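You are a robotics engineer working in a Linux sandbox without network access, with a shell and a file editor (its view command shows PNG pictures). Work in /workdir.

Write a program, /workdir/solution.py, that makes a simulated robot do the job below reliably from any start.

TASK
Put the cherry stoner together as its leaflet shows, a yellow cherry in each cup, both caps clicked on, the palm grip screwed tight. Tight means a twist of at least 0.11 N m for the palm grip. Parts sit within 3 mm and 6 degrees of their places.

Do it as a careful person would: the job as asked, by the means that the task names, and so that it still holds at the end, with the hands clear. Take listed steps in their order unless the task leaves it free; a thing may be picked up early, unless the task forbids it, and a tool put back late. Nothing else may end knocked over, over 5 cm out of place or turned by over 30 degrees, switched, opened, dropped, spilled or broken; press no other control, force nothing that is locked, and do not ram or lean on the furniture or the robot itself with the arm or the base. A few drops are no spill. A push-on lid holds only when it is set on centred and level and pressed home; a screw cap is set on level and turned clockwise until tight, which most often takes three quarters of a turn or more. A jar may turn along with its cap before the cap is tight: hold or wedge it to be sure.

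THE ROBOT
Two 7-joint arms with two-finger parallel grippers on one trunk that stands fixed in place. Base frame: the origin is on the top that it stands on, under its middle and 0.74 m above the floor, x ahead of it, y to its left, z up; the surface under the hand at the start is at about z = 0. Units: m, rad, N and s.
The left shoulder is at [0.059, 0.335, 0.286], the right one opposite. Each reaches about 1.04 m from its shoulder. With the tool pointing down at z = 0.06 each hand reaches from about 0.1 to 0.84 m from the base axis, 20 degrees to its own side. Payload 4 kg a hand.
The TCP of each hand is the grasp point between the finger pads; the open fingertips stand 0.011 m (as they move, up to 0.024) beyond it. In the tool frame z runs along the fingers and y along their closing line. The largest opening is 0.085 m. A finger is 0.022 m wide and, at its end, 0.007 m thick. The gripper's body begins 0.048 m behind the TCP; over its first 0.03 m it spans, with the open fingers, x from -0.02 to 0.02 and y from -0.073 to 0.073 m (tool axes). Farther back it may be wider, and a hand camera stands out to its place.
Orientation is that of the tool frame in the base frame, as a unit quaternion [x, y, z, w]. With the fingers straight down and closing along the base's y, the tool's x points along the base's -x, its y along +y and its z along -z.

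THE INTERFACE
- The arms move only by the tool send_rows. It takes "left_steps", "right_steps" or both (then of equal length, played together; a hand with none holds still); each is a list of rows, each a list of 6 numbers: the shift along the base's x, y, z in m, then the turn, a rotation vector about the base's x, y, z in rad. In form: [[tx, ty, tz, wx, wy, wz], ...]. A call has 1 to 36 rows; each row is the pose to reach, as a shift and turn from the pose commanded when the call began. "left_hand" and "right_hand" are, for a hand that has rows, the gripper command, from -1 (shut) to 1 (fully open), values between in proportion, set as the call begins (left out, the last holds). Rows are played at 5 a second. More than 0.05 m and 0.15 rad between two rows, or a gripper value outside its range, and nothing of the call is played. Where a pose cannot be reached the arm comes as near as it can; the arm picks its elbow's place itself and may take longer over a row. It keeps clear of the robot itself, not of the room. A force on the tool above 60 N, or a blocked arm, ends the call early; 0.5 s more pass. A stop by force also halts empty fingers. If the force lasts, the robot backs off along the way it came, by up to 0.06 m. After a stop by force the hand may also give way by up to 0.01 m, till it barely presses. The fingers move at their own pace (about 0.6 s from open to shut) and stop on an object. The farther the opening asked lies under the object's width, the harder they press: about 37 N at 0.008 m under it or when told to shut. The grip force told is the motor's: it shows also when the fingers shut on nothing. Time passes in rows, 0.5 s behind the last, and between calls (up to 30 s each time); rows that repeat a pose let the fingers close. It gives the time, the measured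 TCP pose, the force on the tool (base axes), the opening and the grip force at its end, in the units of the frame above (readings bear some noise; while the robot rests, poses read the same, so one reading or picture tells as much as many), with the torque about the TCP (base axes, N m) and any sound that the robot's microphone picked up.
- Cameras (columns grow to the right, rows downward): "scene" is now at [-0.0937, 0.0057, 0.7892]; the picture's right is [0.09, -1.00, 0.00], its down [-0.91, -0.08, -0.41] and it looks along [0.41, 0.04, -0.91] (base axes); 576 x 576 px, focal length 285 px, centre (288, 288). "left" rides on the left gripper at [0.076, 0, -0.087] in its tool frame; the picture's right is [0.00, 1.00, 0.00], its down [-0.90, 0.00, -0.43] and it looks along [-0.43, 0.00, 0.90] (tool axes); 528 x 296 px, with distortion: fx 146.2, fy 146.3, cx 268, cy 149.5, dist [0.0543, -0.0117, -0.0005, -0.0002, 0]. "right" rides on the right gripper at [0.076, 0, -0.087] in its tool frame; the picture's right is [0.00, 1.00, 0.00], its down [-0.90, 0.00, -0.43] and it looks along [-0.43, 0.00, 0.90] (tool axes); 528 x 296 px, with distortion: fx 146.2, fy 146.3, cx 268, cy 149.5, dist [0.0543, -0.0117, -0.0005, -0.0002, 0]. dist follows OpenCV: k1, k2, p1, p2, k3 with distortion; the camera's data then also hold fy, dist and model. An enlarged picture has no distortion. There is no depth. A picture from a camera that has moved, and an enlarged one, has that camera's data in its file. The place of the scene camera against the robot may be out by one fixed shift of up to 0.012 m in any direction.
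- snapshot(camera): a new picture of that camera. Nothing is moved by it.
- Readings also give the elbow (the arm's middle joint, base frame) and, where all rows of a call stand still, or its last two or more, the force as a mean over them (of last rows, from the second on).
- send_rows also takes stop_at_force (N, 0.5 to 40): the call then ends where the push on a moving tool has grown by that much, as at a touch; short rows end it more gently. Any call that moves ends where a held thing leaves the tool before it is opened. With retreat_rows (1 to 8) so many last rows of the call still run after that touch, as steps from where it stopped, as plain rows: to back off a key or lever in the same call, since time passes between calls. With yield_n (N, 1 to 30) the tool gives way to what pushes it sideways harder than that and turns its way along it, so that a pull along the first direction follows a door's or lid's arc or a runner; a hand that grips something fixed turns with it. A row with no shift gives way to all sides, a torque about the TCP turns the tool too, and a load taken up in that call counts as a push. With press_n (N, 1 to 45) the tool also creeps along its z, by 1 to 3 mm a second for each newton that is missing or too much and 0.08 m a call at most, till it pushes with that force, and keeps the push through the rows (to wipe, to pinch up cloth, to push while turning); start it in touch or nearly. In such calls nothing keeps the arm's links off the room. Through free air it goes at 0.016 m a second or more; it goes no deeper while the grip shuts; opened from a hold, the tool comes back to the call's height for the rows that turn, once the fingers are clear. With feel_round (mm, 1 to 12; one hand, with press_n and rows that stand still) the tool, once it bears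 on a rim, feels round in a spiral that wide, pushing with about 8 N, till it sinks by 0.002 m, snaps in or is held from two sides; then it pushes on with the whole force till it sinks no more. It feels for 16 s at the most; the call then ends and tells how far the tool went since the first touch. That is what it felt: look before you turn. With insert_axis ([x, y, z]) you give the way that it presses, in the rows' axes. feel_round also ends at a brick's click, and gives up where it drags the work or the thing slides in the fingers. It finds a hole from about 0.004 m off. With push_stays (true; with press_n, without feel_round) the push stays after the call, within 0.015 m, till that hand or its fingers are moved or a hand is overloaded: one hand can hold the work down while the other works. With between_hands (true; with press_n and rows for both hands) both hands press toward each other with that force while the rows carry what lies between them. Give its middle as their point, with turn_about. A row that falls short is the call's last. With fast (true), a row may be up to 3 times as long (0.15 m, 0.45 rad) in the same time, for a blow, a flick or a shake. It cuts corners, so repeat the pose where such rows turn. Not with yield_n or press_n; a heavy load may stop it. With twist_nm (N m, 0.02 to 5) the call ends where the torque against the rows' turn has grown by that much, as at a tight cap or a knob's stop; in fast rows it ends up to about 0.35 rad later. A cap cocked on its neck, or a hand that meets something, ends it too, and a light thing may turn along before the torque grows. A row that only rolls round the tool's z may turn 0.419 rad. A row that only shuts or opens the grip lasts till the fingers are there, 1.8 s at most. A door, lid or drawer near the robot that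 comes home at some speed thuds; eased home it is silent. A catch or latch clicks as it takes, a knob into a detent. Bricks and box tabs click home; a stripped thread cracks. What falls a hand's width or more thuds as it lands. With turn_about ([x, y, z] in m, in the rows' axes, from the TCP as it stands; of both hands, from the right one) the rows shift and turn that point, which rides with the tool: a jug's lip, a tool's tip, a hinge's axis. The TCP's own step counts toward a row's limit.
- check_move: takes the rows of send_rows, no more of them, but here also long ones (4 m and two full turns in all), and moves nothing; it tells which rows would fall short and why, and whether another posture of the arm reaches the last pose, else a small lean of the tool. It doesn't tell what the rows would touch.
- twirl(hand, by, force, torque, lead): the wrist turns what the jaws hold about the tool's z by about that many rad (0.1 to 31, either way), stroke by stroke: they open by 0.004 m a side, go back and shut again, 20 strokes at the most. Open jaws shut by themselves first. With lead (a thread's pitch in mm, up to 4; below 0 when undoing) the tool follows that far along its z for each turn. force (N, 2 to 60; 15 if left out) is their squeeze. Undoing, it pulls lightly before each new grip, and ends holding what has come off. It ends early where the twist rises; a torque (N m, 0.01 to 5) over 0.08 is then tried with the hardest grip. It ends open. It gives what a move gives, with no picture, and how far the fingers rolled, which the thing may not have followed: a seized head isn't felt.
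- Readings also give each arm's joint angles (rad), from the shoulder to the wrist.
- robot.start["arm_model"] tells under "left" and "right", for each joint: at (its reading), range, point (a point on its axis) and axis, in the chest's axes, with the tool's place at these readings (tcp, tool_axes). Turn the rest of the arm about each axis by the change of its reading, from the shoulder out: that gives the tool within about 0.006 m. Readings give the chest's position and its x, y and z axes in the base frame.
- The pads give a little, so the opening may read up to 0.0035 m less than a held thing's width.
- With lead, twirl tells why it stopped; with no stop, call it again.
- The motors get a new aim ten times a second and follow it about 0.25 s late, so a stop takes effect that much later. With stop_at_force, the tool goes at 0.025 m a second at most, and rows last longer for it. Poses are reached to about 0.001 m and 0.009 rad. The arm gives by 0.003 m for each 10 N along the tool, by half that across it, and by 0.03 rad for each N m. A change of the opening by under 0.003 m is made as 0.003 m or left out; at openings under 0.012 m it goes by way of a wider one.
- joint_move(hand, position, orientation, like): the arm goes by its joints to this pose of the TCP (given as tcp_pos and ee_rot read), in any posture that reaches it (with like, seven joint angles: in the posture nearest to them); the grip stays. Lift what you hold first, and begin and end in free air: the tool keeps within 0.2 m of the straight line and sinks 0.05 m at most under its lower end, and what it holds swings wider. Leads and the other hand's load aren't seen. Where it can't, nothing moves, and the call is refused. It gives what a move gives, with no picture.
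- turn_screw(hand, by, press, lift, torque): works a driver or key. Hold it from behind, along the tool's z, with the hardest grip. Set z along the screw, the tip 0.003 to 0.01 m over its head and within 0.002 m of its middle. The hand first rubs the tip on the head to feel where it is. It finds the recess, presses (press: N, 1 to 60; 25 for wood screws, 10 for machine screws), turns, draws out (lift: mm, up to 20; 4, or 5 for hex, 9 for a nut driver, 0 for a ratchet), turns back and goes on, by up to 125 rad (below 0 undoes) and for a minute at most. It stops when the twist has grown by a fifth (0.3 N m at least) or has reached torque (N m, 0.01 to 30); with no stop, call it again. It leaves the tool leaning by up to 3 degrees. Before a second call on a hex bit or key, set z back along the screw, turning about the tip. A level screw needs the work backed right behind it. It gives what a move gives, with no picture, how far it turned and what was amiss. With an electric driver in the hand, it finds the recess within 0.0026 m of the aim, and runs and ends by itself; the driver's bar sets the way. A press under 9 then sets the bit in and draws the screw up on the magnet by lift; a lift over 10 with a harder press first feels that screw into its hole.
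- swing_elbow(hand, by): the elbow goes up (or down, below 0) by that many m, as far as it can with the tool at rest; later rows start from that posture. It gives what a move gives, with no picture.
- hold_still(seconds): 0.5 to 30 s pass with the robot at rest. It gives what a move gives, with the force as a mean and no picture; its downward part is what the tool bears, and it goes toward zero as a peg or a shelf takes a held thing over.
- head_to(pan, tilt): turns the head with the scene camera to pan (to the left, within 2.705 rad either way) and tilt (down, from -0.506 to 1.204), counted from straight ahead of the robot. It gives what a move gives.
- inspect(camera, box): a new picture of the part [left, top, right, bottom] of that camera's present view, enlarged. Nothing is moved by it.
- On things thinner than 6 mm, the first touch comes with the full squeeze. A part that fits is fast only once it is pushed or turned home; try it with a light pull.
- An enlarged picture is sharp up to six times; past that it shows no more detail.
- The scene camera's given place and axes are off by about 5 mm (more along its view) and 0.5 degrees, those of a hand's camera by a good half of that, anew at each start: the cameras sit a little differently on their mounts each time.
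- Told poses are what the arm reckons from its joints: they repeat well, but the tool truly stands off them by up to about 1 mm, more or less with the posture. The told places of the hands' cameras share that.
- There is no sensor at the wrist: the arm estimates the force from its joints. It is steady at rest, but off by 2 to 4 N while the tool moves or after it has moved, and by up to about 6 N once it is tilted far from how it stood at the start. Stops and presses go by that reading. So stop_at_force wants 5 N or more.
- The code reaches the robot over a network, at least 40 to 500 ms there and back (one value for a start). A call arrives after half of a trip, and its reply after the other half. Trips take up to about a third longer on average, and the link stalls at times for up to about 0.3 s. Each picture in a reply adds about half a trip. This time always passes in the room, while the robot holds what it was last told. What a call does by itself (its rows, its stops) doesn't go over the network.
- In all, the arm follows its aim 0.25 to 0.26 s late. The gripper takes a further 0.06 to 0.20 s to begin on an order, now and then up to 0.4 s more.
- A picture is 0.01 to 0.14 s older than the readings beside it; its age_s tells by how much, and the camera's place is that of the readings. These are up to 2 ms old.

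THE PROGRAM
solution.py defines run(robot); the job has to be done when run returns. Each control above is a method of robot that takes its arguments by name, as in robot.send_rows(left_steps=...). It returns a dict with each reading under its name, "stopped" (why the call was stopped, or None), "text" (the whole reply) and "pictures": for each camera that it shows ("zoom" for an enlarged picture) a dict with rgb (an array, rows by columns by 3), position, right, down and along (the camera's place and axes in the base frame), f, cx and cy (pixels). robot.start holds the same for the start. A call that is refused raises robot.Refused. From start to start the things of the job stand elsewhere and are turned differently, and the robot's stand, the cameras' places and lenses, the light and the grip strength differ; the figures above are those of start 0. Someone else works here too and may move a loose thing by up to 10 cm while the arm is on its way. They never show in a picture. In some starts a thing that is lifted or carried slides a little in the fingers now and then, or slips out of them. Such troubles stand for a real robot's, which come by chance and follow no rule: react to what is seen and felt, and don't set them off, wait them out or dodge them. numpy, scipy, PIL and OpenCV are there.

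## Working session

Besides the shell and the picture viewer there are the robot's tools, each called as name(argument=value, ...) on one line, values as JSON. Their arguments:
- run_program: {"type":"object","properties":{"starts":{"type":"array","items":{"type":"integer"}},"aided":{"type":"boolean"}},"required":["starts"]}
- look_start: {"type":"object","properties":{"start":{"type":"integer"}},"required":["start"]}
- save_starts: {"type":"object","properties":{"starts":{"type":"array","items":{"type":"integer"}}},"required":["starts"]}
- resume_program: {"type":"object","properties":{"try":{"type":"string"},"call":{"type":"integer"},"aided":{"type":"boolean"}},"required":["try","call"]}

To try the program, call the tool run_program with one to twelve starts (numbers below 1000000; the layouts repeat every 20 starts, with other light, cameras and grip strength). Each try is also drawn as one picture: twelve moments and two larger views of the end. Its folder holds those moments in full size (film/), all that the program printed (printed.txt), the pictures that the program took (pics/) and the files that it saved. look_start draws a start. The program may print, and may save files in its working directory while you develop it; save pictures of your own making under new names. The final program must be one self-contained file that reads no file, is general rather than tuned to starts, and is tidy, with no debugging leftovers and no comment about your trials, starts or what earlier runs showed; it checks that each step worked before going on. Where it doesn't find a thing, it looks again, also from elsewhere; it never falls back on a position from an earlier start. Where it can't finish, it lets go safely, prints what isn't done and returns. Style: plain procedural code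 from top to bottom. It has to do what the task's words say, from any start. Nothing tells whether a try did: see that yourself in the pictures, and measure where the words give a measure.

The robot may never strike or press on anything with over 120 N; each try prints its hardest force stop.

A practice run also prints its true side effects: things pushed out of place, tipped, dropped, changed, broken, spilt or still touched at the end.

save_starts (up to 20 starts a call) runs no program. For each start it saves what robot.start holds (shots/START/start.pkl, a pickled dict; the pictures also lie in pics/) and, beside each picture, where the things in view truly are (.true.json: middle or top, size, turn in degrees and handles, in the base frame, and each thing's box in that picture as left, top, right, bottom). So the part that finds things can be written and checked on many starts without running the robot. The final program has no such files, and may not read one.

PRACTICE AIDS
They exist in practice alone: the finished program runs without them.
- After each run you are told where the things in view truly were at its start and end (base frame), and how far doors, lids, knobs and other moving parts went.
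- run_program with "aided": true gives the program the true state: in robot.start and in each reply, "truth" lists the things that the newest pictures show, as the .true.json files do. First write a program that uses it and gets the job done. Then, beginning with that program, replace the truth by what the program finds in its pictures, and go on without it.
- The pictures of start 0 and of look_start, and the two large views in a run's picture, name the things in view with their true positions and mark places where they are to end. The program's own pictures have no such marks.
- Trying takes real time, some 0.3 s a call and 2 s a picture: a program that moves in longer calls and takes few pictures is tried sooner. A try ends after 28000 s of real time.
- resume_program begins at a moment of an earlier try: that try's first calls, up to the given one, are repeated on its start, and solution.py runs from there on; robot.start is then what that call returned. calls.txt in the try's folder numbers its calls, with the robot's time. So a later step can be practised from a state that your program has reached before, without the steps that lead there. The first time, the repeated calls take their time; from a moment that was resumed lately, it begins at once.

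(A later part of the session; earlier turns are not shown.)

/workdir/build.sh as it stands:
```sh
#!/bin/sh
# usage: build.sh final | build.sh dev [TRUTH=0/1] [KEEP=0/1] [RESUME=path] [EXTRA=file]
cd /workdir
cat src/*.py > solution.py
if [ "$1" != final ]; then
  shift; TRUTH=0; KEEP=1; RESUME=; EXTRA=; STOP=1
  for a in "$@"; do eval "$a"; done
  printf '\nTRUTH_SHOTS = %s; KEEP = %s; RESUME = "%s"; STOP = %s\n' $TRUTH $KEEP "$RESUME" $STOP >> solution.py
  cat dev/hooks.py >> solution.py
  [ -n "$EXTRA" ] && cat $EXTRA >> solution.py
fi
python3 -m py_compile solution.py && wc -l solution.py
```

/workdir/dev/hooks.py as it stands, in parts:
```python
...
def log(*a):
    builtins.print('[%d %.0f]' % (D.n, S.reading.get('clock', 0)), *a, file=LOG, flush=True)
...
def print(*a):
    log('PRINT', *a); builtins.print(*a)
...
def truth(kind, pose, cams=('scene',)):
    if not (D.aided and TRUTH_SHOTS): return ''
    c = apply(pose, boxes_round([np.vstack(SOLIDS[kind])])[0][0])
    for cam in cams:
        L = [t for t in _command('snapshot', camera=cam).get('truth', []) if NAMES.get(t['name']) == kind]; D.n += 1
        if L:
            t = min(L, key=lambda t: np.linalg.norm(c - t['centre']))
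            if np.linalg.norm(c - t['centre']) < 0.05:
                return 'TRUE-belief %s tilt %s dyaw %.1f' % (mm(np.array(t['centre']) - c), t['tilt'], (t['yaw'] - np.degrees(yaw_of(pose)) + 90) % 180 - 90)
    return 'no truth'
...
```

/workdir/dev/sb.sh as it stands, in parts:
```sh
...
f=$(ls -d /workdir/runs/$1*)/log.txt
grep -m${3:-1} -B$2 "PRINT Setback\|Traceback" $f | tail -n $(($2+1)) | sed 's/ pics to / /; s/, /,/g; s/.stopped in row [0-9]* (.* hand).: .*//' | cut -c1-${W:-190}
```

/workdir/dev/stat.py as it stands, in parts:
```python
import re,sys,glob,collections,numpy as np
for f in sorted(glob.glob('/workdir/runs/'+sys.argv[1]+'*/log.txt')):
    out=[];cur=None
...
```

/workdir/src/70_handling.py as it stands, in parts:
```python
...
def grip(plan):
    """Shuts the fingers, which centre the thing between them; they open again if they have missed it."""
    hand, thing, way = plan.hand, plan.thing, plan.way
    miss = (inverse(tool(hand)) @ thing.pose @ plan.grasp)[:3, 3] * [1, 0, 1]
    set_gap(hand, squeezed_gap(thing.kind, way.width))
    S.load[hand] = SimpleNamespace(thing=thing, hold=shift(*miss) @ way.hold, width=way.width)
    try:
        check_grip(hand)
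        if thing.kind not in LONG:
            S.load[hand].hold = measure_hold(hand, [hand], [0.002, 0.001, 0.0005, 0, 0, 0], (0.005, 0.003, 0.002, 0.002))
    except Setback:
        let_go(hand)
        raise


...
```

```bash
cd /workdir && for s in 42 52 53 54; do echo "== $s"; awk '/TESTDROP/{c++} c>=1' runs/022_start$s/log.txt | grep "PRINT\|plan \|examined\|FAILED\|held thing" | sed 's/ turned \[.*//; s/TRUE-belief/T-b/; s/ gap [0-9.]* from/ from/; s/   */ /g; s/rows.*-> //; s/gap [0-9.]* F \[[^]]*\]//; s/Setback: //; s/3.141592653589793/pi/' | cut -c1-135 | head -24 ; done; echo; awk '/TESTDROP/{c++} c>=4' runs/022_start47/log.txt | grep "PRINT\|plan \|examined\|confirm palm\|FAILED\|held thing" | cut -c1-160
```

```text
== 42
[384 567] PRINT the cap is not properly in the fingers.
[447 650] examined [529.7, 121.7, 9.0, 98.6, 44.3, -98.6] T-b [-1.0, 0.8, -0.0] tilt 90 dyaw 77.6
[456 676] examined [130.8, -171.0, -0.0, 0.0, 0.0, 0.0] T-b [-0.8, 1.0, 0.0] tilt 0 dyaw -77.0
[456 676] plan cap left cost 0.51 (0, 0, 0) from [130.8, -171.0, -0.0] to [357.3, -137.0, 152.9]
[466 691] PRINT the cap is not properly in the fingers.
[529 779] examined [529.7, 121.6, 9.0, 98.5, 44.4, -98.5] T-b [-1.1, 0.8, -0.0] tilt 90 dyaw 80.1
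[538 804] examined [142.8, -161.5, -0.0, -0.0, 0.0, 0.0] T-b [0.2, 0.5, 0.0] tilt 0 dyaw -84.0
[538 804] plan cap left cost 0.50 (0, 0, 0) from [142.8, -161.5, -0.0] to [357.6, -136.9, 152.9]
[559 841] plan cap left cost 3.00 (4.5, -24, pi) from [529.7, 121.6, 9.0] to [557.0, 273.7, 21.8]
[575 874] plan cap left cost 0.00 (0, 0, 0) from [552.6, 253.6, 0.0] to [357.5, 95.1, 152.9]
[597 908] plan palm grip left cost 0.43 (0, 0, 0) from [322.7, -206.8, -0.0] to [357.5, -20.9, 159.9]
[608 930] PRINT the palm grip is not properly in the fingers.
[706 1038] examined [282.6, 80.0, 10.0, 38.1, 54.8, -62.1] T-b [-0.9, 1.2, -0.7] tilt 63 dyaw -79.4
[706 1038] PRINT the palm grip cannot be reached.
[802 1150] examined [282.8, 80.0, 10.0, 38.3, 54.7, -62.4] T-b [-0.9, 1.3, -0.7] tilt 63 dyaw -79.0
[802 1150] PRINT the palm grip cannot be reached.
[898 1256] examined [282.6, 80.2, 10.0, 38.1, 54.8, -62.1] T-b [-0.9, 1.0, -0.7] tilt 63 dyaw -79.4
[898 1256] PRINT the palm grip cannot be reached.
[994 1363] examined [282.7, 80.0, 10.0, 37.9, 54.8, -61.9] T-b [-1.1, 1.1, -0.7] tilt 63 dyaw -79.7
[994 1363] PRINT the palm grip cannot be reached.
[1090 1473] examined [282.7, 80.0, 10.0, 38.0, 54.8, -62.0] T-b [-1.0, 1.2, -0.7] tilt 63 dyaw -79.5
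[1090 1473] PRINT the palm grip cannot be reached.
[1186 1582] examined [282.9, 80.1, 10.0, 38.1, 54.8, -62.1] T-b [-1.1, 1.1, -0.7] tilt 63 dyaw -79.4
[1186 1582] PRINT the palm grip cannot be reached.
== 52
[354 574] PRINT the cap is not properly in the fingers.
[415 654] examined [438.0, -275.1, 21.0, -123.7, 7.5, 123.7] T-b [-2.1, -0.2, 0.0] tilt 90 dyaw 85.0
[422 678] examined [257.6, -281.4, -0.0, -0.0, 0.0, 0.0] T-b [-0.6, -0.6, 0.0] tilt 0 dyaw 22.0
[422 678] plan cap left cost 0.62 (0, 0, 0) from [257.6, -281.4, -0.0] to [358.6, -137.0, 152.9]
[432 699] PRINT the cap is not properly in the fingers.
[493 784] examined [438.2, -275.1, 21.0, -123.6, 7.7, 123.6] T-b [-2.2, -0.1, 0.0] tilt 90 dyaw -85.7
[501 808] examined [259.3, -272.4, -0.0, -0.0, -0.0, 0.0] T-b [-0.3, 0.4, 0.0] tilt 0 dyaw -0.0
[501 808] plan cap left cost 0.61 (0, 0, 0) from [259.3, -272.4, -0.0] to [358.7, -137.0, 152.9]
[522 838] PRINT the cap cannot be reached.
[581 933] examined [438.2, -275.2, 21.0, -123.7, 7.4, 123.7] T-b [-2.3, 0.0, 0.0] tilt 90 dyaw 47.3
[581 933] PRINT the cap cannot be reached.
[640 1025] examined [438.1, -275.3, 21.0, -123.7, 7.4, 123.7] T-b [-2.2, 0.1, 0.0] tilt 90 dyaw 84.7
[640 1025] PRINT the cap cannot be reached.
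[699 1114] examined [438.1, -275.3, 21.0, -123.5, 7.8, 123.5] T-b [-2.1, 0.0, 0.0] tilt 90 dyaw -86.7
[699 1114] PRINT the cap cannot be reached.
[758 1208] examined [438.0, -275.0, 21.0, -123.7, 7.5, 123.7] T-b [-2.1, -0.2, 0.0] tilt 90 dyaw -87.4
[758 1208] PRINT the cap cannot be reached.
[817 1296] examined [438.2, -275.2, 21.0, -123.6, 7.7, 123.6] T-b [-2.3, -0.0, 0.0] tilt 90 dyaw 76.7
[817 1296] PRINT the cap cannot be reached.
[876 1387] examined [438.0, -275.2, 21.0, -123.6, 7.6, 123.6] T-b [-2.1, -0.1, 0.0] tilt 90 dyaw 82.8
[876 1387] PRINT the cap cannot be reached.
== 53
[329 464] PRINT the cap is not properly in the fingers.
[390 540] examined [367.1, -341.1, 9.0, 82.5, 59.7, -82.5] T-b [1.1, -0.4, 0.0] tilt 90 dyaw -86.8
[401 568] examined [348.5, 197.0, -0.0, 0.0, -0.0, 0.0] T-b [-0.5, -1.0, 0.0] tilt 0 dyaw -0.0
[401 568] plan cap right cost 0.80 (0, -12, 0) from [348.5, 197.0, -0.0] to [309.0, -88.0, 152.5]
[413 595] PRINT the cap is not properly in the fingers.
[474 672] examined [367.3, -341.0, 9.0, 82.4, 59.8, -82.4] T-b [0.9, -0.5, 0.0] tilt 90 dyaw -87.9
[485 700] examined [415.6, 166.2, 9.0, -109.6, 30.7, 109.6] T-b [-0.1, -0.4, -0.0] tilt 90 dyaw -83.7
[485 700] plan cap left cost 3.21 (4.5, -35, 0) from [367.3, -341.0, 9.0] to [377.5, 315.4, 27.8]
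[501 751] plan cap left cost 1.56 (4.5, -45, pi) from [379.2, 312.5, 9.0] to [456.0, 354.6, 27.1]
[517 786] plan cap left cost 0.19 (0, 0, 0) from [456.2, 337.3, 0.0] to [305.6, -87.0, 152.9]
[539 819] plan cap left cost 1.05 (4.5, 0, 0) from [415.6, 166.2, 9.0] to [440.0, 245.5, 26.9]
[555 872] plan cap left cost 1.43 (4.5, 45, 0) from [440.1, 231.2, 9.0] to [452.5, 253.4, 27.1]
[571 903] plan cap left cost 0.16 (0, 0, 0) from [440.5, 241.9, 0.0] to [304.9, 145.0, 152.9]
[593 942] plan palm grip left cost 1.84 (0, 0, 0) from [97.4, -204.5, -0.0] to [305.3, 29.0, 159.9]
[603 959] PRINT the palm grip is not properly in the fingers.
[661 1025] examined [225.1, -168.3, 34.0, 0.0, -180.0, 0.0] T-b [-0.1, -0.7, -0.0] tilt 180 dyaw -52.0
[661 1025] plan palm grip right cost 4.59 (0, -45, pi) from [225.1, -168.3, 34.0] to [419.0, -281.9, 26.4]
[675 1064] PRINT the fingers did not come free of the palm grip.
[735 1130] examined [438.7, -294.0, 10.0, 31.6, 57.4, -51.6] T-b [0.2, 0.8, -0.7] tilt 63 dyaw 77.7
[735 1130] plan palm grip right cost 0.72 (2, 24, 0) from [438.7, -294.0, 10.0] to [447.8, -291.6, 34.5]
[751 1163] plan palm grip right cost 0.13 (0, 0, 0) from [439.3, -287.8, 0.0] to [305.0, 28.9, 159.9]
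[761 1178] PRINT the palm grip is not properly in the fingers.
[850 1247] PRINT no palm grip can be found.
[936 1324] PRINT no palm grip can be found.
== 54
[408 576] PRINT the cap is not properly in the fingers.
[470 651] examined [538.1, -36.5, 20.0, 0.0, 180.0, 0.0] T-b [-0.1, -0.5, -0.0] tilt 180 dyaw -89.0
[478 670] examined [426.0, -73.6, -0.0, 0.0, -0.0, 0.0] T-b [-0.0, -0.4, 0.0] tilt 0 dyaw -83.0
[478 670] plan cap right cost 0.80 (0, -12, 0) from [426.0, -73.6, -0.0] to [360.5, -137.9, 152.5]
[489 687] PRINT the cap is not properly in the fingers.
[551 761] examined [538.1, -36.4, 20.0, -0.0, -180.0, 0.0] T-b [-0.1, -0.6, -0.0] tilt 180 dyaw -89.0
[561 790] examined [544.5, -112.7, 9.0, -77.9, 63.3, 77.9] T-b [0.5, 1.9, 2.0] tilt 144 dyaw 64.5
[561 790] plan cap left cost 2.58 (3, 35, 0) from [538.1, -36.4, 20.0] to [483.3, 313.5, 25.4]
[578 852] plan cap right cost 1.91 (4.5, 45, 0) from [483.2, 313.1, 9.0] to [444.6, 269.1, 27.1]
[595 891] plan cap left cost 0.34 (0, 0, 0) from [439.8, 285.3, 0.0] to [357.1, -137.8, 152.9]
[617 924] PRINT the cap cannot be reached.
[678 1014] examined [544.4, -112.4, 9.0, -77.4, 63.6, 77.4] T-b [0.5, 1.6, 2.0] tilt 144 dyaw 64.4
[678 1014] PRINT the cap cannot be reached.
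[740 1107] examined [555.0, -101.0, 9.0, -124.4, 6.1, 124.4] T-b [-2.1, -1.0, 2.0] tilt 144 dyaw -23.8
[740 1107] plan cap right cost 4.09 (4.5, -24, pi) from [555.0, -101.0, 9.0] to [568.0, -340.8, 21.8]
[756 1149] plan cap right cost 0.19 (0, 0, 0) from [568.8, -322.7, 0.0] to [357.6, 94.5, 152.9]
[869 1232] PRINT the cap does not go into its seat.
[934 1310] examined [243.1, -10.8, 9.0, 34.5, 85.1, -34.5] T-b [0.8, -0.2, -0.0] tilt 90 dyaw -72.8
[934 1310] plan cap left cost 1.37 (4.5, 0, 0) from [243.1, -10.8, 9.0] to [457.2, 210.6, 26.9]
[951 1364] plan cap left cost 1.23 (4.5, 45, 0) from [454.6, 194.9, 9.0] to [439.3, 199.1, 27.1]
[967 1394] plan cap left cost 0.01 (0, 0, 0) from [423.3, 190.3, 0.0] to [357.4, 94.2, 152.9]
[988 1419] plan palm grip left cost 0.49 (0, 0, 0) from [233.8, -268.4, -0.0] to [357.3, -21.8, 159.9]
[998 1436] PRINT the palm grip is not properly in the fingers.
[1059 1505] examined [448.8, -343.8, 34.0, 0.0, 180.0, 0.0] T-b [0.2, -0.2, 0.0] tilt 180 dyaw -27.0

[714 981] PRINT Setback: the palm grip is not properly in the fingers.
[773 1043]    examined [346.6, 257.4, 47.0, 0.0, 180.0, 0.0] TRUE-belief [1.4, -0.4, 0.0] tilt 180 dyaw 34.0
[773 1043]  plan palm grip left cost 4.99 (0, -45, 3.141592653589793) gap 58.0 from [346.6, 257.4, 47.0] to [500.0, 318.1, 26.4]
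[777 1059]   confirm palm grip match 0.71 moved [-0.1, 0.6, 0.2] turned [0.0, 0.0, 0.0] (1 pics to #439)
[779 1062]   confirm palm grip match 0.74 moved [-1.9, -0.1, 1.0] turned [-0.0, 0.0, -0.0] (1 pics to #440)
[785 1076]    rows left 2 stop=8.0 -> [499.9, 317.9, 45.4] gap 0.0 F [-1.6, -3.0, 1.3] sw 0.74 {'stopped': 'stopped in r..: the held thing left the tool; ', 'st
[789 1081]   confirm FAILED palm grip match 0.00 moved [0.8, -0.0, 0.0] turned [-0.0, -0.0, -0.0] (2 pics to #443)
[789 1081] PRINT Setback: the palm grip is not where it was.
[849 1149]    examined [383.8, 343.6, 34.0, 0.0, -180.0, -0.0] TRUE-belief [-0.8, -1.6, -0.0] tilt 180 dyaw -14.0
[849 1149]  plan palm grip left cost 4.52 (0, -45, 3.141592653589793) gap 58.0 from [383.8, 343.6, 34.0] to [435.0, 218.2, 26.4]
[852 1160]   confirm palm grip match 0.60 moved [-0.4, -1.2, 0.5] turned [-0.0, 0.0, 0.0] (1 pics to #488)
[854 1164]   confirm palm grip match 0.69 moved [-0.8, -0.6, 0.6] turned [-0.0, 0.0, 0.0] (1 pics to #489)
[865 1186]   confirm palm grip match 0.62 moved [-2.5, 4.2, -0.2] turned [-0.0, -0.0, -3.5] (2 pics to #492)
[865 1186]  plan palm grip left cost 0.95 (2, 12, 0) gap 58.0 from [438.3, 226.1, 10.0] to [447.8, 231.1, 32.5]
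[868 1194]   confirm palm grip match 0.86 moved [0.9, 0.8, -0.2] turned [-0.0, -0.0, -2.7] (1 pics to #493)
[870 1198]   confirm palm grip match 0.87 moved [-0.1, -0.3, 0.2] turned [-0.0, -0.0, -0.8] (1 pics to #494)
[881 1216]   confirm palm grip match 0.71 moved [-0.6, -1.1, 0.7] turned [-0.0, 0.0, 0.0] (2 pics to #497)
[881 1216]  plan palm grip left cost 0.12 (0, 0, 0) gap 58.0 from [439.6, 221.9, 0.0] to [355.8, -20.8, 159.9]
[883 1220]   confirm palm grip match 0.82 moved [0.3, 0.5, -0.1] turned [-0.0, 0.0, 0.0] (1 pics to #498)
[885 1223]   confirm palm grip match 0.78 moved [0.6, 0.0, -0.0] turned [-0.0, -0.0, -0.0] (1 pics to #499)
```

```bash
cd /workdir && ./build.sh dev TRUTH=0 STOP=8 && cat > dev/res.py <<'EOF'
# result summary: python3 dev/res.py RUNPREFIX
import re,sys,glob,ast,numpy as np
Z={'tray':[.029],'plate':[.049],'cherry':[.062,.063],'spring':[.082],'bar':[.107],'cap':[.133],'palm grip':[.139]}
for f in sorted(glob.glob('/workdir/runs/'+sys.argv[1]+'*/log.txt')):
    L=open(f).read().split('\n'); fin=[l for l in L if 'FINAL' in l]
    bad=[]
    if fin:
        T=ast.literal_eval(fin[0][fin[0].index('FINAL')+6:])
        bad=[(k,np.round(np.array(c)*1000).astype(int).tolist(),t) for k,c,t in T if k in Z and (min(abs(c[2]-z) for z in Z[k])>0.0009 or (t>4 and k!='cherry'))]
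    sb=[re.sub(r'\[(\d+) \d+\] PRINT (Setback: )?(the )?',r'\1:',l) for l in L if 'PRINT' in l]
    print(f.split('/')[-2],'BAD %s'%bad if bad else 'ok',sb,'CRASH' if any('Traceback' in l for l in L) else '')
EOF
```

```text
1807 solution.py
```

run_program(starts=[60,61,62,63,64,65,66,67,68,69,70,71], aided=true)

```text
start 60: the program ran to its end; ended at 1086 s after 479 calls; force stops 0; side effects: none; picture: runs/023_start60/film.png
truly, at the start (base frame, m): stone tray middle [0.463, 0.284, 0.012], turned -103.0 degrees; cup plate middle [0.253, -0.02, 0.005], turned -90.0 degrees; yellow cherry middle [0.288, -0.007, 0.012], turned -93.0 degrees; yellow cherry middle [0.383, 0.297, 0.012], turned -138.0 degrees; yellow cherry middle [0.27, -0.06, 0.022], turned 40.0 degrees; yellow cherry middle [0.123, 0.23, 0.012], turned 119.0 degrees; yellow cherry middle [0.271, -0.134, 0.022], turned 75.0 degrees; yellow cherry middle [0.17, 0.094, 0.012], turned -156.0 degrees; return spring middle [0.283, -0.334, 0.028], turned -68.0 degrees; return spring middle [0.271, -0.173, 0.028], turned -133.0 degrees; punch bar middle [0.486, -0.016, 0.037], turned 84.0 degrees; post cap middle [0.48, -0.299, 0.01], turned 25.0 degrees; palm grip middle [0.149, -0.148, 0.017], turned 62.0 degrees; spring holder middle [0.428, -0.27, 0.016], turned -90.0 degrees; cherry stoner leaflet middle [0.643, -0.03, 0.133], turned -88.0 degrees; punch bar holder middle [0.49, 0.015, 0.023], turned -96.0 degrees
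truly, at the end (base frame, m): stone tray middle [0.356, -0.021, 0.029], turned 90.0 degrees; cup plate middle [0.357, -0.021, 0.049], turned -90.0 degrees; yellow cherry middle [0.357, -0.037, 0.063], turned 163.0 degrees; yellow cherry middle [0.357, 0.059, 0.063], turned 132.0 degrees; yellow cherry middle [0.357, -0.101, 0.063], turned 25.0 degrees; yellow cherry middle [0.357, 0.027, 0.063], turned -122.0 degrees; yellow cherry middle [0.357, -0.069, 0.063], turned 120.0 degrees; yellow cherry middle [0.357, -0.005, 0.063], turned 99.0 degrees; return spring middle [0.357, 0.096, 0.082], turned 36.0 degrees; return spring middle [0.357, -0.136, 0.082], turned -177.0 degrees; punch bar middle [0.357, -0.02, 0.107], turned 90.0 degrees; post cap middle [0.358, 0.096, 0.133], turned -131.0 degrees; post cap middle [0.357, -0.136, 0.133], turned 23.0 degrees; palm grip middle [0.357, -0.02, 0.139], turned 48.0 degrees; blue chive pot middle [0.438, -0.535, 0.057], turned -90.0 degrees; yellow thyme pot middle [0.298, -0.53, 0.044], turned -90.0 degrees
Setback: the tray met something above its seat.

start 61: the program ran to its end; ended at 956 s after 557 calls; force stops 0; side effects: none; picture: runs/023_start61/film.png
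truly, at the start (base frame, m): stone tray middle [0.398, 0.295, 0.012], turned -90.0 degrees; cup plate middle [0.19, 0.068, 0.005], turned 78.0 degrees; yellow cherry middle [0.492, 0.27, 0.012], turned -115.0 degrees; yellow cherry middle [0.039, 0.165, 0.012], turned 116.0 degrees; yellow cherry middle [0.134, 0.28, 0.012], turned 179.0 degrees; yellow cherry middle [0.183, 0.329, 0.012], turned -35.0 degrees; yellow cherry middle [0.343, 0.263, 0.012], turned 173.0 degrees; yellow cherry middle [0.201, 0.077, 0.022], turned -120.0 degrees; return spring middle [0.163, -0.099, 0.007], turned -12.0 degrees; return spring middle [0.333, -0.316, 0.028], turned 171.0 degrees; punch bar middle [0.415, 0.011, 0.037], turned -82.0 degrees; post cap middle [0.154, -0.183, 0.01], turned 62.0 degrees; post cap middle [0.159, -0.309, 0.01], turned 141.0 degrees; palm grip middle [0.212, -0.134, 0.017], turned -164.0 degrees; cherry stoner leaflet middle [0.578, -0.005, 0.133], turned -89.0 degrees; punch bar holder middle [0.415, 0.011, 0.023], turned -82.0 degrees
truly, at the end (base frame, m): stone tray middle [0.308, 0.029, 0.029], turned -90.0 degrees; cup plate middle [0.307, 0.03, 0.049], turned 90.0 degrees; yellow cherry middle [0.307, -0.05, 0.063], turned -67.0 degrees; yellow cherry middle [0.307, 0.014, 0.063], turned -33.0 degrees; yellow cherry middle [0.307, 0.11, 0.063], turned -58.0 degrees; yellow cherry middle [0.307, 0.078, 0.063], turned 69.0 degrees; yellow cherry middle [0.307, 0.046, 0.063], turned 64.0 degrees; yellow cherry middle [0.307, -0.018, 0.063], turned 133.0 degrees; return spring middle [0.308, 0.147, 0.082], turned -18.0 degrees; return spring middle [0.307, -0.087, 0.082], turned 112.0 degrees; punch bar middle [0.308, 0.03, 0.107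], turned -90.0 degrees; post cap middle [0.308, -0.086, 0.133], turned -117.0 degrees; post cap middle [0.308, 0.146, 0.133], turned 97.0 degrees; palm grip middle [0.308, 0.03, 0.139], turned 48.0 degrees; blue chive pot middle [0.388, -0.485, 0.057], turned -90.0 degrees; herb planter leaflet middle [0.597, -0.71, 0.133], turned -90.0 degrees
Setback: the spring is not properly in the fingers.
Setback: the bar is not properly in the fingers.

start 62: the program ran to its end; ended at 716 s after 396 calls; force stops 0; side effects: none; picture: runs/023_start62/film.png
truly, at the start (base frame, m): stone tray middle [0.462, 0.222, 0.012], turned -93.0 degrees; cup plate middle [0.277, -0.003, 0.005], turned -90.0 degrees; yellow cherry middle [0.122, 0.093, 0.012], turned -136.0 degrees; yellow cherry middle [0.394, 0.353, 0.012], turned -117.0 degrees; yellow cherry middle [0.137, 0.268, 0.012], turned 23.0 degrees; yellow cherry middle [0.404, 0.306, 0.012], turned -92.0 degrees; yellow cherry middle [0.398, 0.263, 0.012], turned -104.0 degrees; yellow cherry middle [0.159, -0.095, 0.012], turned -54.0 degrees; return spring middle [0.243, -0.21, 0.028], turned -106.0 degrees; return spring middle [0.333, -0.359, 0.028], turned -39.0 degrees; punch bar middle [0.453, -0.066, 0.037], turned -90.0 degrees; post cap middle [0.505, 0.033, 0.01], turned -129.0 degrees; palm grip middle [0.322, -0.207, 0.017], turned 84.0 degrees; stoner base middle [0.358, -0.02, 0.068], turned -90.0 degrees; punch bar holder middle [0.453, -0.066, 0.023], turned -90.0 degrees; cherry stoner leaflet middle [0.647, -0.02, 0.133], turned -90.0 degrees
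truly, at the end (base frame, m): stone tray middle [0.358, -0.02, 0.029], turned -90.0 degrees; cup plate middle [0.358, -0.02, 0.049], turned -90.0 degrees; yellow cherry middle [0.358, -0.004, 0.063], turned 122.0 degrees; yellow cherry middle [0.358, -0.1, 0.062], turned -118.0 degrees; yellow cherry middle [0.358, 0.06, 0.063], turned 154.0 degrees; yellow cherry middle [0.358, -0.068, 0.063], turned 148.0 degrees; yellow cherry middle [0.358, -0.036, 0.063], turned -166.0 degrees; yellow cherry middle [0.358, 0.028, 0.063], turned -144.0 degrees; return spring middle [0.358, -0.136, 0.082], turned 74.0 degrees; return spring middle [0.358, 0.097, 0.082], turned -39.0 degrees; punch bar middle [0.358, -0.02, 0.107], turned -90.0 degrees; post cap middle [0.358, 0.096, 0.133], turned -76.0 degrees; post cap middle [0.358, -0.136, 0.133], turned 51.0 degrees; palm grip middle [0.358, -0.02, 0.139], turned -124.0 degrees; blue chive pot middle [0.438, -0.535, 0.057], turned -90.0 degrees; yellow thyme pot middle [0.298, -0.53, 0.044], turned -90.0 degrees

start 63: the program ran to its end; ended at 858 s after 508 calls; force stops 0; side effects: none; picture: runs/023_start63/film.png
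truly, at the start (base frame, m): stone tray middle [0.478, 0.284, 0.012], turned 111.0 degrees; cup plate middle [0.253, -0.02, 0.005], turned -90.0 degrees; yellow cherry middle [0.222, 0.325, 0.012], turned 141.0 degrees; yellow cherry middle [0.301, -0.006, 0.012], turned 91.0 degrees; yellow cherry middle [0.17, 0.024, 0.012], turned -164.0 degrees; yellow cherry middle [0.17, 0.114, 0.012], turned -120.0 degrees; yellow cherry middle [0.067, 0.064, 0.012], turned 3.0 degrees; yellow cherry middle [0.264, 0.081, 0.022], turned 68.0 degrees; return spring middle [0.213, -0.004, 0.028], turned 80.0 degrees; return spring middle [0.372, -0.275, 0.028], turned 10.0 degrees; punch bar middle [0.507, -0.05, 0.037], turned -92.0 degrees; post cap middle [0.505, -0.271, 0.01], turned -160.0 degrees; post cap middle [0.216, -0.227, 0.01], turned 54.0 degrees; palm grip middle [0.11, -0.207, 0.017], turned -68.0 degrees; spring holder middle [0.428, -0.27, 0.016], turned -90.0 degrees; punch bar holder middle [0.507, -0.05, 0.023], turned -92.0 degrees
truly, at the end (base frame, m): stone tray middle [0.358, -0.019, 0.029], turned 90.0 degrees; cup plate middle [0.357, -0.02, 0.049], turned -90.0 degrees; yellow cherry middle [0.357, 0.028, 0.063], turned -160.0 degrees; yellow cherry middle [0.357, 0.06, 0.063], turned 179.0 degrees; yellow cherry middle [0.357, -0.068, 0.063], turned -104.0 degrees; yellow cherry middle [0.357, -0.004, 0.063], turned 135.0 degrees; yellow cherry middle [0.357, -0.036, 0.063], turned 50.0 degrees; yellow cherry middle [0.357, -0.1, 0.063], turned 171.0 degrees; return spring middle [0.357, -0.136, 0.082], turned -144.0 degrees; return spring middle [0.357, 0.097, 0.082], turned 12.0 degrees; punch bar middle [0.357, -0.02, 0.107], turned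 -90.0 degrees; post cap middle [0.358, -0.136, 0.133], turned -69.0 degrees; post cap middle [0.358, 0.096, 0.133], turned -147.0 degrees; palm grip middle [0.357, -0.02, 0.139], turned -111.0 degrees; blue chive pot middle [0.438, -0.535, 0.057], turned -90.0 degrees; yellow thyme pot middle [0.298, -0.53, 0.044], turned -90.0 degrees
Setback: the tray is not where it was.
Setback: the cap cannot be made out in the fingers.

start 64: the program ran to its end; ended at 1011 s after 486 calls; force stops 0; side effects: none; picture: runs/023_start64/film.png
truly, at the start (base frame, m): stone tray middle [0.448, 0.245, 0.012], turned -90.0 degrees; cup plate middle [0.242, -0.026, 0.005], turned -90.0 degrees; yellow cherry middle [0.594, 0.227, 0.012], turned -143.0 degrees; yellow cherry middle [0.346, 0.383, 0.012], turned -139.0 degrees; yellow cherry middle [0.158, 0.126, 0.012], turned -48.0 degrees; yellow cherry middle [0.506, 0.139, 0.012], turned 41.0 degrees; yellow cherry middle [0.154, 0.357, 0.012], turned -159.0 degrees; yellow cherry middle [0.389, 0.313, 0.012], turned -50.0 degrees; return spring middle [0.495, -0.166, 0.028], turned 120.0 degrees; return spring middle [0.284, -0.308, 0.028], turned -42.0 degrees; punch bar middle [0.132, 0.083, 0.012], turned 104.0 degrees; post cap middle [0.186, -0.182, 0.01], turned -114.0 degrees; post cap middle [0.177, -0.118, 0.01], turned -174.0 degrees; palm grip middle [0.583, -0.362, 0.017], turned 114.0 degrees; stoner base middle [0.358, -0.02, 0.068], turned -90.0 degrees; punch bar holder middle [0.473, -0.02, 0.023], turned -90.0 degrees
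truly, at the end (base frame, m): stone tray middle [0.357, -0.02, 0.029], turned -90.0 degrees; cup plate middle [0.358, -0.02, 0.049], turned -90.0 degrees; yellow cherry middle [0.358, -0.068, 0.063], turned 53.0 degrees; yellow cherry middle [0.358, -0.004, 0.063], turned -85.0 degrees; yellow cherry middle [0.358, 0.06, 0.063], turned -145.0 degrees; yellow cherry middle [0.358, -0.1, 0.063], turned 123.0 degrees; yellow cherry middle [0.358, 0.028, 0.063], turned 132.0 degrees; yellow cherry middle [0.358, -0.036, 0.063], turned -123.0 degrees; return spring middle [0.357, -0.136, 0.082], turned -166.0 degrees; return spring middle [0.357, 0.096, 0.082], turned 93.0 degrees; punch bar middle [0.358, -0.021, 0.107], turned 90.0 degrees; post cap middle [0.358, 0.096, 0.133], turned 112.0 degrees; post cap middle [0.358, -0.136, 0.133], turned 7.0 degrees; palm grip middle [0.358, -0.021, 0.139], turned -153.0 degrees; blue chive pot middle [0.438, -0.535, 0.057], turned -90.0 degrees; yellow thyme pot middle [0.298, -0.53, 0.044], turned -90.0 degrees
Setback: the fingers met something on their way to the plate.
Setback: the cherry is not in its seat.

start 65: the program ran to its end; ended at 1145 s after 957 calls; force stops 0; side effects: none; picture: runs/023_start65/film.png
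truly, at the start (base frame, m): stone tray middle [0.496, 0.321, 0.012], turned 3.0 degrees; cup plate middle [0.261, -0.017, 0.005], turned -92.0 degrees; yellow cherry middle [0.398, 0.251, 0.012], turned 95.0 degrees; yellow cherry middle [0.2, -0.004, 0.012], turned -74.0 degrees; yellow cherry middle [0.188, 0.059, 0.012], turned 18.0 degrees; yellow cherry middle [0.259, -0.065, 0.019], turned -73.0 degrees; yellow cherry middle [0.191, -0.098, 0.012], turned 60.0 degrees; yellow cherry middle [0.214, 0.159, 0.012], turned -13.0 degrees; return spring middle [0.161, -0.189, 0.028], turned 155.0 degrees; return spring middle [0.165, -0.276, 0.028], turned 138.0 degrees; punch bar middle [0.448, 0.058, 0.037], turned -93.0 degrees; post cap middle [0.512, -0.379, 0.01], turned 101.0 degrees; post cap middle [0.287, -0.342, 0.01], turned 50.0 degrees; palm grip middle [0.313, -0.254, 0.017], turned -118.0 degrees; cherry stoner leaflet middle [0.6, -0.008, 0.133], turned -90.0 degrees; spring holder middle [0.428, -0.27, 0.016], turned -90.0 degrees
truly, at the end (base frame, m): stone tray middle [0.371, 0.007, 0.029], turned -107.0 degrees; cup plate middle [0.372, 0.007, 0.049], turned -107.0 degrees; yellow cherry middle [0.37, -0.038, 0.066], turned 163.0 degrees; yellow cherry middle [0.38, -0.007, 0.066], turned -116.0 degrees; yellow cherry middle [0.377, 0.022, 0.063], turned -123.0 degrees; yellow cherry middle [0.359, -0.07, 0.066], turned -83.0 degrees; yellow cherry middle [0.386, 0.053, 0.063], turned 141.0 degrees; yellow cherry middle [0.408, 0.09, 0.066], turned -139.0 degrees; return spring middle [0.338, -0.105, 0.082], turned -29.0 degrees; return spring middle [0.406, 0.117, 0.082], turned 73.0 degrees; punch bar middle [0.26, -0.021, 0.093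], turned -47.0 degrees; post cap middle [0.512, -0.379, 0.01], turned 101.0 degrees; post cap middle [0.287, -0.342, 0.01], turned 50.0 degrees; palm grip middle [0.313, -0.254, 0.017], turned -118.0 degrees; blue chive pot middle [0.438, -0.535, 0.057], turned -90.0 degrees; yellow thyme pot middle [0.298, -0.53, 0.044], turned -90.0 degrees
Setback: the bar met something above its seat.
Setback: no cherry can be found.
Setback: no cherry can be found.
Setback: no cherry can be found.
Setback: no cherry can be found.
Setback: no cherry can be found.
Setback: no cherry can be found.
Setback: no cherry can be found.

start 66: the program ran to its end; ended at 1071 s after 501 calls; force stops 0; side effects: none; picture: runs/023_start66/film.png
truly, at the start (base frame, m): stone tray middle [0.435, 0.452, 0.012], turned -104.0 degrees; cup plate middle [0.171, 0.287, 0.005], turned -85.0 degrees; yellow cherry middle [0.126, 0.551, 0.012], turned 46.0 degrees; yellow cherry middle [0.15, 0.405, 0.022], turned 69.0 degrees; yellow cherry middle [0.118, 0.482, 0.012], turned -52.0 degrees; yellow cherry middle [0.253, 0.138, 0.012], turned -111.0 degrees; yellow cherry middle [0.505, 0.312, 0.012], turned -7.0 degrees; yellow cherry middle [0.187, 0.523, 0.012], turned 148.0 degrees; return spring middle [0.497, -0.075, 0.028], turned -104.0 degrees; return spring middle [0.4, 0.023, 0.028], turned 92.0 degrees; punch bar middle [0.478, 0.133, 0.037], turned -83.0 degrees; post cap middle [0.32, -0.05, 0.01], turned 58.0 degrees; palm grip middle [0.147, 0.071, 0.017], turned -68.0 degrees; stoner base middle [0.358, 0.18, 0.068], turned -90.0 degrees; punch bar holder middle [0.478, 0.133, 0.023], turned -83.0 degrees; spring holder middle [0.428, -0.07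, 0.016], turned -90.0 degrees
truly, at the end (base frame, m): stone tray middle [0.357, 0.18, 0.029], turned -90.0 degrees; cup plate middle [0.358, 0.18, 0.049], turned -90.0 degrees; yellow cherry middle [0.358, 0.196, 0.063], turned -112.0 degrees; yellow cherry middle [0.358, 0.132, 0.063], turned -37.0 degrees; yellow cherry middle [0.358, 0.26, 0.063], turned -21.0 degrees; yellow cherry middle [0.358, 0.164, 0.063], turned 143.0 degrees; yellow cherry middle [0.358, 0.1, 0.063], turned 52.0 degrees; yellow cherry middle [0.358, 0.228, 0.063], turned 13.0 degrees; return spring middle [0.357, 0.064, 0.082], turned -30.0 degrees; return spring middle [0.358, 0.296, 0.082], turned -88.0 degrees; punch bar middle [0.357, 0.18, 0.107], turned -90.0 degrees; post cap middle [0.358, 0.064, 0.133], turned -118.0 degrees; post cap middle [0.358, 0.296, 0.133], turned 24.0 degrees; palm grip middle [0.357, 0.18, 0.139], turned 121.0 degrees; planter tank middle [0.433, -0.56, 0.034], turned -90.0 degrees; herb planter leaflet middle [0.647, -0.56, 0.133], turned -90.0 degrees
Setback: the cherry cannot be made out in the fingers.
Setback: the palm grip is not properly in the fingers.

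start 67: the program ran to its end; ended at 951 s after 569 calls; force stops 0; side effects: none; picture: runs/023_start67/film.png
truly, at the start (base frame, m): stone tray middle [0.479, 0.259, 0.012], turned 90.0 degrees; cup plate middle [0.253, -0.02, 0.005], turned -90.0 degrees; yellow cherry middle [0.412, 0.204, 0.012], turned -179.0 degrees; yellow cherry middle [0.286, 0.055, 0.012], turned 4.0 degrees; yellow cherry middle [0.193, -0.054, 0.012], turned 171.0 degrees; yellow cherry middle [0.143, 0.09, 0.012], turned 125.0 degrees; yellow cherry middle [0.29, 0.35, 0.012], turned 160.0 degrees; yellow cherry middle [0.177, -0.009, 0.012], turned -131.0 degrees; return spring middle [0.174, -0.275, 0.028], turned -155.0 degrees; return spring middle [0.214, -0.336, 0.028], turned 169.0 degrees; punch bar middle [0.497, 0.012, 0.037], turned -94.0 degrees; post cap middle [0.501, -0.208, 0.01], turned 125.0 degrees; post cap middle [0.281, -0.264, 0.01], turned -104.0 degrees; palm grip middle [0.216, -0.197, 0.017], turned -33.0 degrees; spring holder middle [0.428, -0.27, 0.016], turned -90.0 degrees; cherry holder middle [0.318, 0.24, 0.007], turned -90.0 degrees
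truly, at the end (base frame, m): stone tray middle [0.357, -0.021, 0.029], turned 90.0 degrees; cup plate middle [0.357, -0.02, 0.049], turned -90.0 degrees; yellow cherry middle [0.357, -0.1, 0.063], turned -73.0 degrees; yellow cherry middle [0.357, -0.068, 0.063], turned -70.0 degrees; yellow cherry middle [0.357, -0.004, 0.063], turned -86.0 degrees; yellow cherry middle [0.357, 0.028, 0.063], turned 5.0 degrees; yellow cherry middle [0.357, 0.06, 0.063], turned 145.0 degrees; yellow cherry middle [0.357, -0.036, 0.063], turned -87.0 degrees; return spring middle [0.357, 0.097, 0.082], turned -150.0 degrees; return spring middle [0.357, -0.135, 0.082], turned -116.0 degrees; punch bar middle [0.357, -0.02, 0.107], turned -90.0 degrees; post cap middle [0.358, -0.136, 0.133], turned 168.0 degrees; post cap middle [0.358, 0.096, 0.133], turned 70.0 degrees; palm grip middle [0.357, -0.02, 0.139], turned 140.0 degrees; blue chive pot middle [0.438, -0.535, 0.057], turned -90.0 degrees; yellow thyme pot middle [0.298, -0.53, 0.044], turned -90.0 degrees
Setback: the spring does not go into its seat.

start 68: the program ran to its end; ended at 764 s after 422 calls; force stops 0; side effects: none; picture: runs/023_start68/film.png
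truly, at the start (base frame, m): stone tray middle [0.434, 0.245, 0.012], turned -85.0 degrees; cup plate middle [0.253, -0.02, 0.005], turned -90.0 degrees; yellow cherry middle [0.062, 0.229, 0.012], turned -166.0 degrees; yellow cherry middle [0.17, 0.007, 0.012], turned -88.0 degrees; yellow cherry middle [0.179, 0.113, 0.012], turned -171.0 degrees; yellow cherry middle [0.208, 0.24, 0.012], turned 110.0 degrees; yellow cherry middle [0.263, 0.369, 0.012], turned 100.0 degrees; yellow cherry middle [0.262, 0.065, 0.022], turned 118.0 degrees; return spring middle [0.29, -0.013, 0.028], turned -16.0 degrees; return spring middle [0.217, -0.09, 0.028], turned -85.0 degrees; punch bar middle [0.448, -0.019, 0.037], turned -88.0 degrees; post cap middle [0.314, -0.244, 0.01], turned 35.0 degrees; post cap middle [0.248, -0.255, 0.01], turned 14.0 degrees; palm grip middle [0.256, -0.368, 0.017], turned -164.0 degrees; cherry holder middle [0.318, 0.24, 0.007], turned -90.0 degrees; stoner base middle [0.358, -0.02, 0.068], turned -90.0 degrees
truly, at the end (base frame, m): stone tray middle [0.357, -0.02, 0.029], turned -90.0 degrees; cup plate middle [0.357, -0.021, 0.049], turned -90.0 degrees; yellow cherry middle [0.357, 0.059, 0.063], turned -46.0 degrees; yellow cherry middle [0.357, -0.069, 0.063], turned -29.0 degrees; yellow cherry middle [0.357, -0.037, 0.063], turned 67.0 degrees; yellow cherry middle [0.357, -0.005, 0.063], turned -9.0 degrees; yellow cherry middle [0.357, 0.027, 0.063], turned 13.0 degrees; yellow cherry middle [0.357, -0.101, 0.063], turned 164.0 degrees; return spring middle [0.357, -0.136, 0.082], turned 29.0 degrees; return spring middle [0.359, 0.095, 0.082], turned 97.0 degrees; punch bar middle [0.357, -0.021, 0.107], turned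 -90.0 degrees; post cap middle [0.358, -0.136, 0.133], turned 5.0 degrees; post cap middle [0.358, 0.096, 0.133], turned -159.0 degrees; palm grip middle [0.357, -0.021, 0.139], turned -177.0 degrees; blue chive pot middle [0.438, -0.535, 0.057], turned -90.0 degrees; orange basil pot middle [0.388, -0.445, 0.046], turned -90.0 degrees

start 69: the program ran to its end; ended at 923 s after 494 calls; force stops 0; side effects: none; picture: runs/023_start69/film.png
truly, at the start (base frame, m): stone tray middle [0.488, 0.385, 0.012], turned -133.0 degrees; cup plate middle [0.17, -0.001, 0.005], turned 91.0 degrees; yellow cherry middle [0.277, 0.433, 0.012], turned 172.0 degrees; yellow cherry middle [0.05, 0.233, 0.012], turned 55.0 degrees; yellow cherry middle [0.332, 0.479, 0.012], turned -149.0 degrees; yellow cherry middle [0.147, 0.338, 0.012], turned -75.0 degrees; yellow cherry middle [0.251, 0.214, 0.012], turned -87.0 degrees; yellow cherry middle [0.168, 0.281, 0.012], turned 12.0 degrees; return spring middle [0.477, -0.149, 0.028], turned 171.0 degrees; return spring middle [0.43, -0.052, 0.028], turned 170.0 degrees; punch bar middle [0.456, 0.137, 0.037], turned -87.0 degrees; post cap middle [0.275, -0.111, 0.01], turned 85.0 degrees; post cap middle [0.256, -0.292, 0.01], turned 13.0 degrees; palm grip middle [0.157, -0.224, 0.017], turned 110.0 degrees; cherry stoner leaflet middle [0.623, 0.017, 0.133], turned -96.0 degrees; spring holder middle [0.428, -0.17, 0.016], turned -90.0 degrees
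truly, at the end (base frame, m): stone tray middle [0.357, 0.08, 0.029], turned -90.0 degrees; cup plate middle [0.357, 0.079, 0.049], turned 90.0 degrees; yellow cherry middle [0.357, 0.127, 0.063], turned -170.0 degrees; yellow cherry middle [0.357, 0.095, 0.063], turned -94.0 degrees; yellow cherry middle [0.357, 0.031, 0.063], turned 136.0 degrees; yellow cherry middle [0.357, 0.159, 0.063], turned -155.0 degrees; yellow cherry middle [0.357, -0.001, 0.063], turned 170.0 degrees; yellow cherry middle [0.357, 0.063, 0.063], turned 134.0 degrees; return spring middle [0.358, -0.037, 0.082], turned -9.0 degrees; return spring middle [0.358, 0.196, 0.082], turned 167.0 degrees; punch bar middle [0.358, 0.08, 0.107], turned -90.0 degrees; post cap middle [0.358, -0.036, 0.133], turned -96.0 degrees; post cap middle [0.358, 0.196, 0.133], turned -22.0 degrees; palm grip middle [0.358, 0.08, 0.139], turned 111.0 degrees; planter tank middle [0.433, -0.66, 0.034], turned -90.0 degrees; herb planter leaflet middle [0.647, -0.66, 0.133], turned -90.0 degrees
Setback: the cherry cannot be made out in the fingers.
Setback: the spring is not properly in the fingers.

start 70: the program ran to its end; ended at 794 s after 402 calls; force stops 0; side effects: none; picture: runs/023_start70/film.png
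truly, at the start (base frame, m): stone tray middle [0.442, 0.516, 0.012], turned -93.0 degrees; cup plate middle [0.262, 0.124, 0.005], turned -88.0 degrees; yellow cherry middle [0.31, 0.569, 0.012], turned -149.0 degrees; yellow cherry middle [0.144, 0.218, 0.012], turned 138.0 degrees; yellow cherry middle [0.504, 0.392, 0.012], turned 56.0 degrees; yellow cherry middle [0.253, 0.141, 0.022], turned 52.0 degrees; return spring middle [0.281, -0.161, 0.028], turned -31.0 degrees; return spring middle [0.18, 0.011, 0.028], turned 55.0 degrees; punch bar middle [0.485, 0.141, 0.037], turned -101.0 degrees; post cap middle [0.515, -0.054, 0.01], turned 56.0 degrees; post cap middle [0.549, -0.111, 0.01], turned 127.0 degrees; palm grip middle [0.258, -0.103, 0.017], turned 39.0 degrees; spring holder middle [0.428, -0.07, 0.016], turned -90.0 degrees; stoner base middle [0.358, 0.18, 0.068], turned -90.0 degrees; punch bar holder middle [0.485, 0.141, 0.023], turned -101.0 degrees; cherry holder middle [0.318, 0.44, 0.007], turned -90.0 degrees
truly, at the end (base frame, m): stone tray middle [0.358, 0.18, 0.029], turned -93.0 degrees; cup plate middle [0.357, 0.18, 0.049], turned -93.0 degrees; yellow cherry middle [0.361, 0.26, 0.063], turned 25.0 degrees; yellow cherry middle [0.355, 0.132, 0.063], turned 131.0 degrees; yellow cherry middle [0.358, 0.196, 0.063], turned -120.0 degrees; yellow cherry middle [0.354, 0.1, 0.063], turned 113.0 degrees; yellow cherry middle [0.357, 0.164, 0.062], turned -13.0 degrees; yellow cherry middle [0.36, 0.228, 0.062], turned -151.0 degrees; return spring middle [0.363, 0.297, 0.082], turned -77.0 degrees; return spring middle [0.352, 0.065, 0.082], turned -172.0 degrees; punch bar middle [0.357, 0.18, 0.107], turned -93.0 degrees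; post cap middle [0.364, 0.296, 0.133], turned -7.0 degrees; post cap middle [0.351, 0.065, 0.133], turned -162.0 degrees; palm grip middle [0.357, 0.18, 0.139], turned -142.0 degrees; planter tank middle [0.433, -0.56, 0.034], turned -90.0 degrees; herb planter leaflet middle [0.647, -0.56, 0.133], turned -90.0 degrees

start 71: the program ran to its end; ended at 741 s after 378 calls; force stops 0; side effects: none; picture: runs/023_start71/film.png
truly, at the start (base frame, m): stone tray middle [0.613, 0.3, 0.012], turned -156.0 degrees; cup plate middle [0.269, -0.069, 0.005], turned -86.0 degrees; yellow cherry middle [0.278, 0.12, 0.012], turned 158.0 degrees; yellow cherry middle [0.122, 0.111, 0.012], turned -10.0 degrees; yellow cherry middle [0.239, 0.237, 0.012], turned -62.0 degrees; yellow cherry middle [0.148, 0.284, 0.012], turned 74.0 degrees; yellow cherry middle [0.445, 0.245, 0.012], turned -143.0 degrees; yellow cherry middle [0.143, 0.048, 0.012], turned 86.0 degrees; return spring middle [0.202, -0.069, 0.028], turned 48.0 degrees; return spring middle [0.256, -0.144, 0.038], turned -72.0 degrees; punch bar middle [0.485, -0.013, 0.037], turned -92.0 degrees; post cap middle [0.277, -0.242, 0.01], turned 159.0 degrees; post cap middle [0.156, -0.279, 0.01], turned -118.0 degrees; palm grip middle [0.282, -0.296, 0.017], turned -157.0 degrees; cherry stoner leaflet middle [0.625, -0.052, 0.133], turned -90.0 degrees; punch bar holder middle [0.485, -0.013, 0.023], turned -92.0 degrees
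truly, at the end (base frame, m): stone tray middle [0.359, -0.021, 0.029], turned 90.0 degrees; cup plate middle [0.359, -0.02, 0.049], turned -90.0 degrees; yellow cherry middle [0.359, -0.004, 0.063], turned 38.0 degrees; yellow cherry middle [0.359, -0.036, 0.063], turned -150.0 degrees; yellow cherry middle [0.359, 0.028, 0.063], turned -169.0 degrees; yellow cherry middle [0.358, 0.06, 0.063], turned -155.0 degrees; yellow cherry middle [0.359, -0.1, 0.063], turned -46.0 degrees; yellow cherry middle [0.359, -0.068, 0.063], turned 175.0 degrees; return spring middle [0.358, 0.095, 0.082], turned 15.0 degrees; return spring middle [0.358, -0.136, 0.082], turned -116.0 degrees; punch bar middle [0.358, -0.02, 0.107], turned -90.0 degrees; post cap middle [0.358, -0.136, 0.133], turned -77.0 degrees; post cap middle [0.358, 0.096, 0.133], turned -138.0 degrees; palm grip middle [0.358, -0.02, 0.139], turned -126.0 degrees; blue chive pot middle [0.438, -0.535, 0.057], turned -90.0 degrees; yellow thyme pot middle [0.298, -0.53, 0.044], turned -90.0 degrees
```

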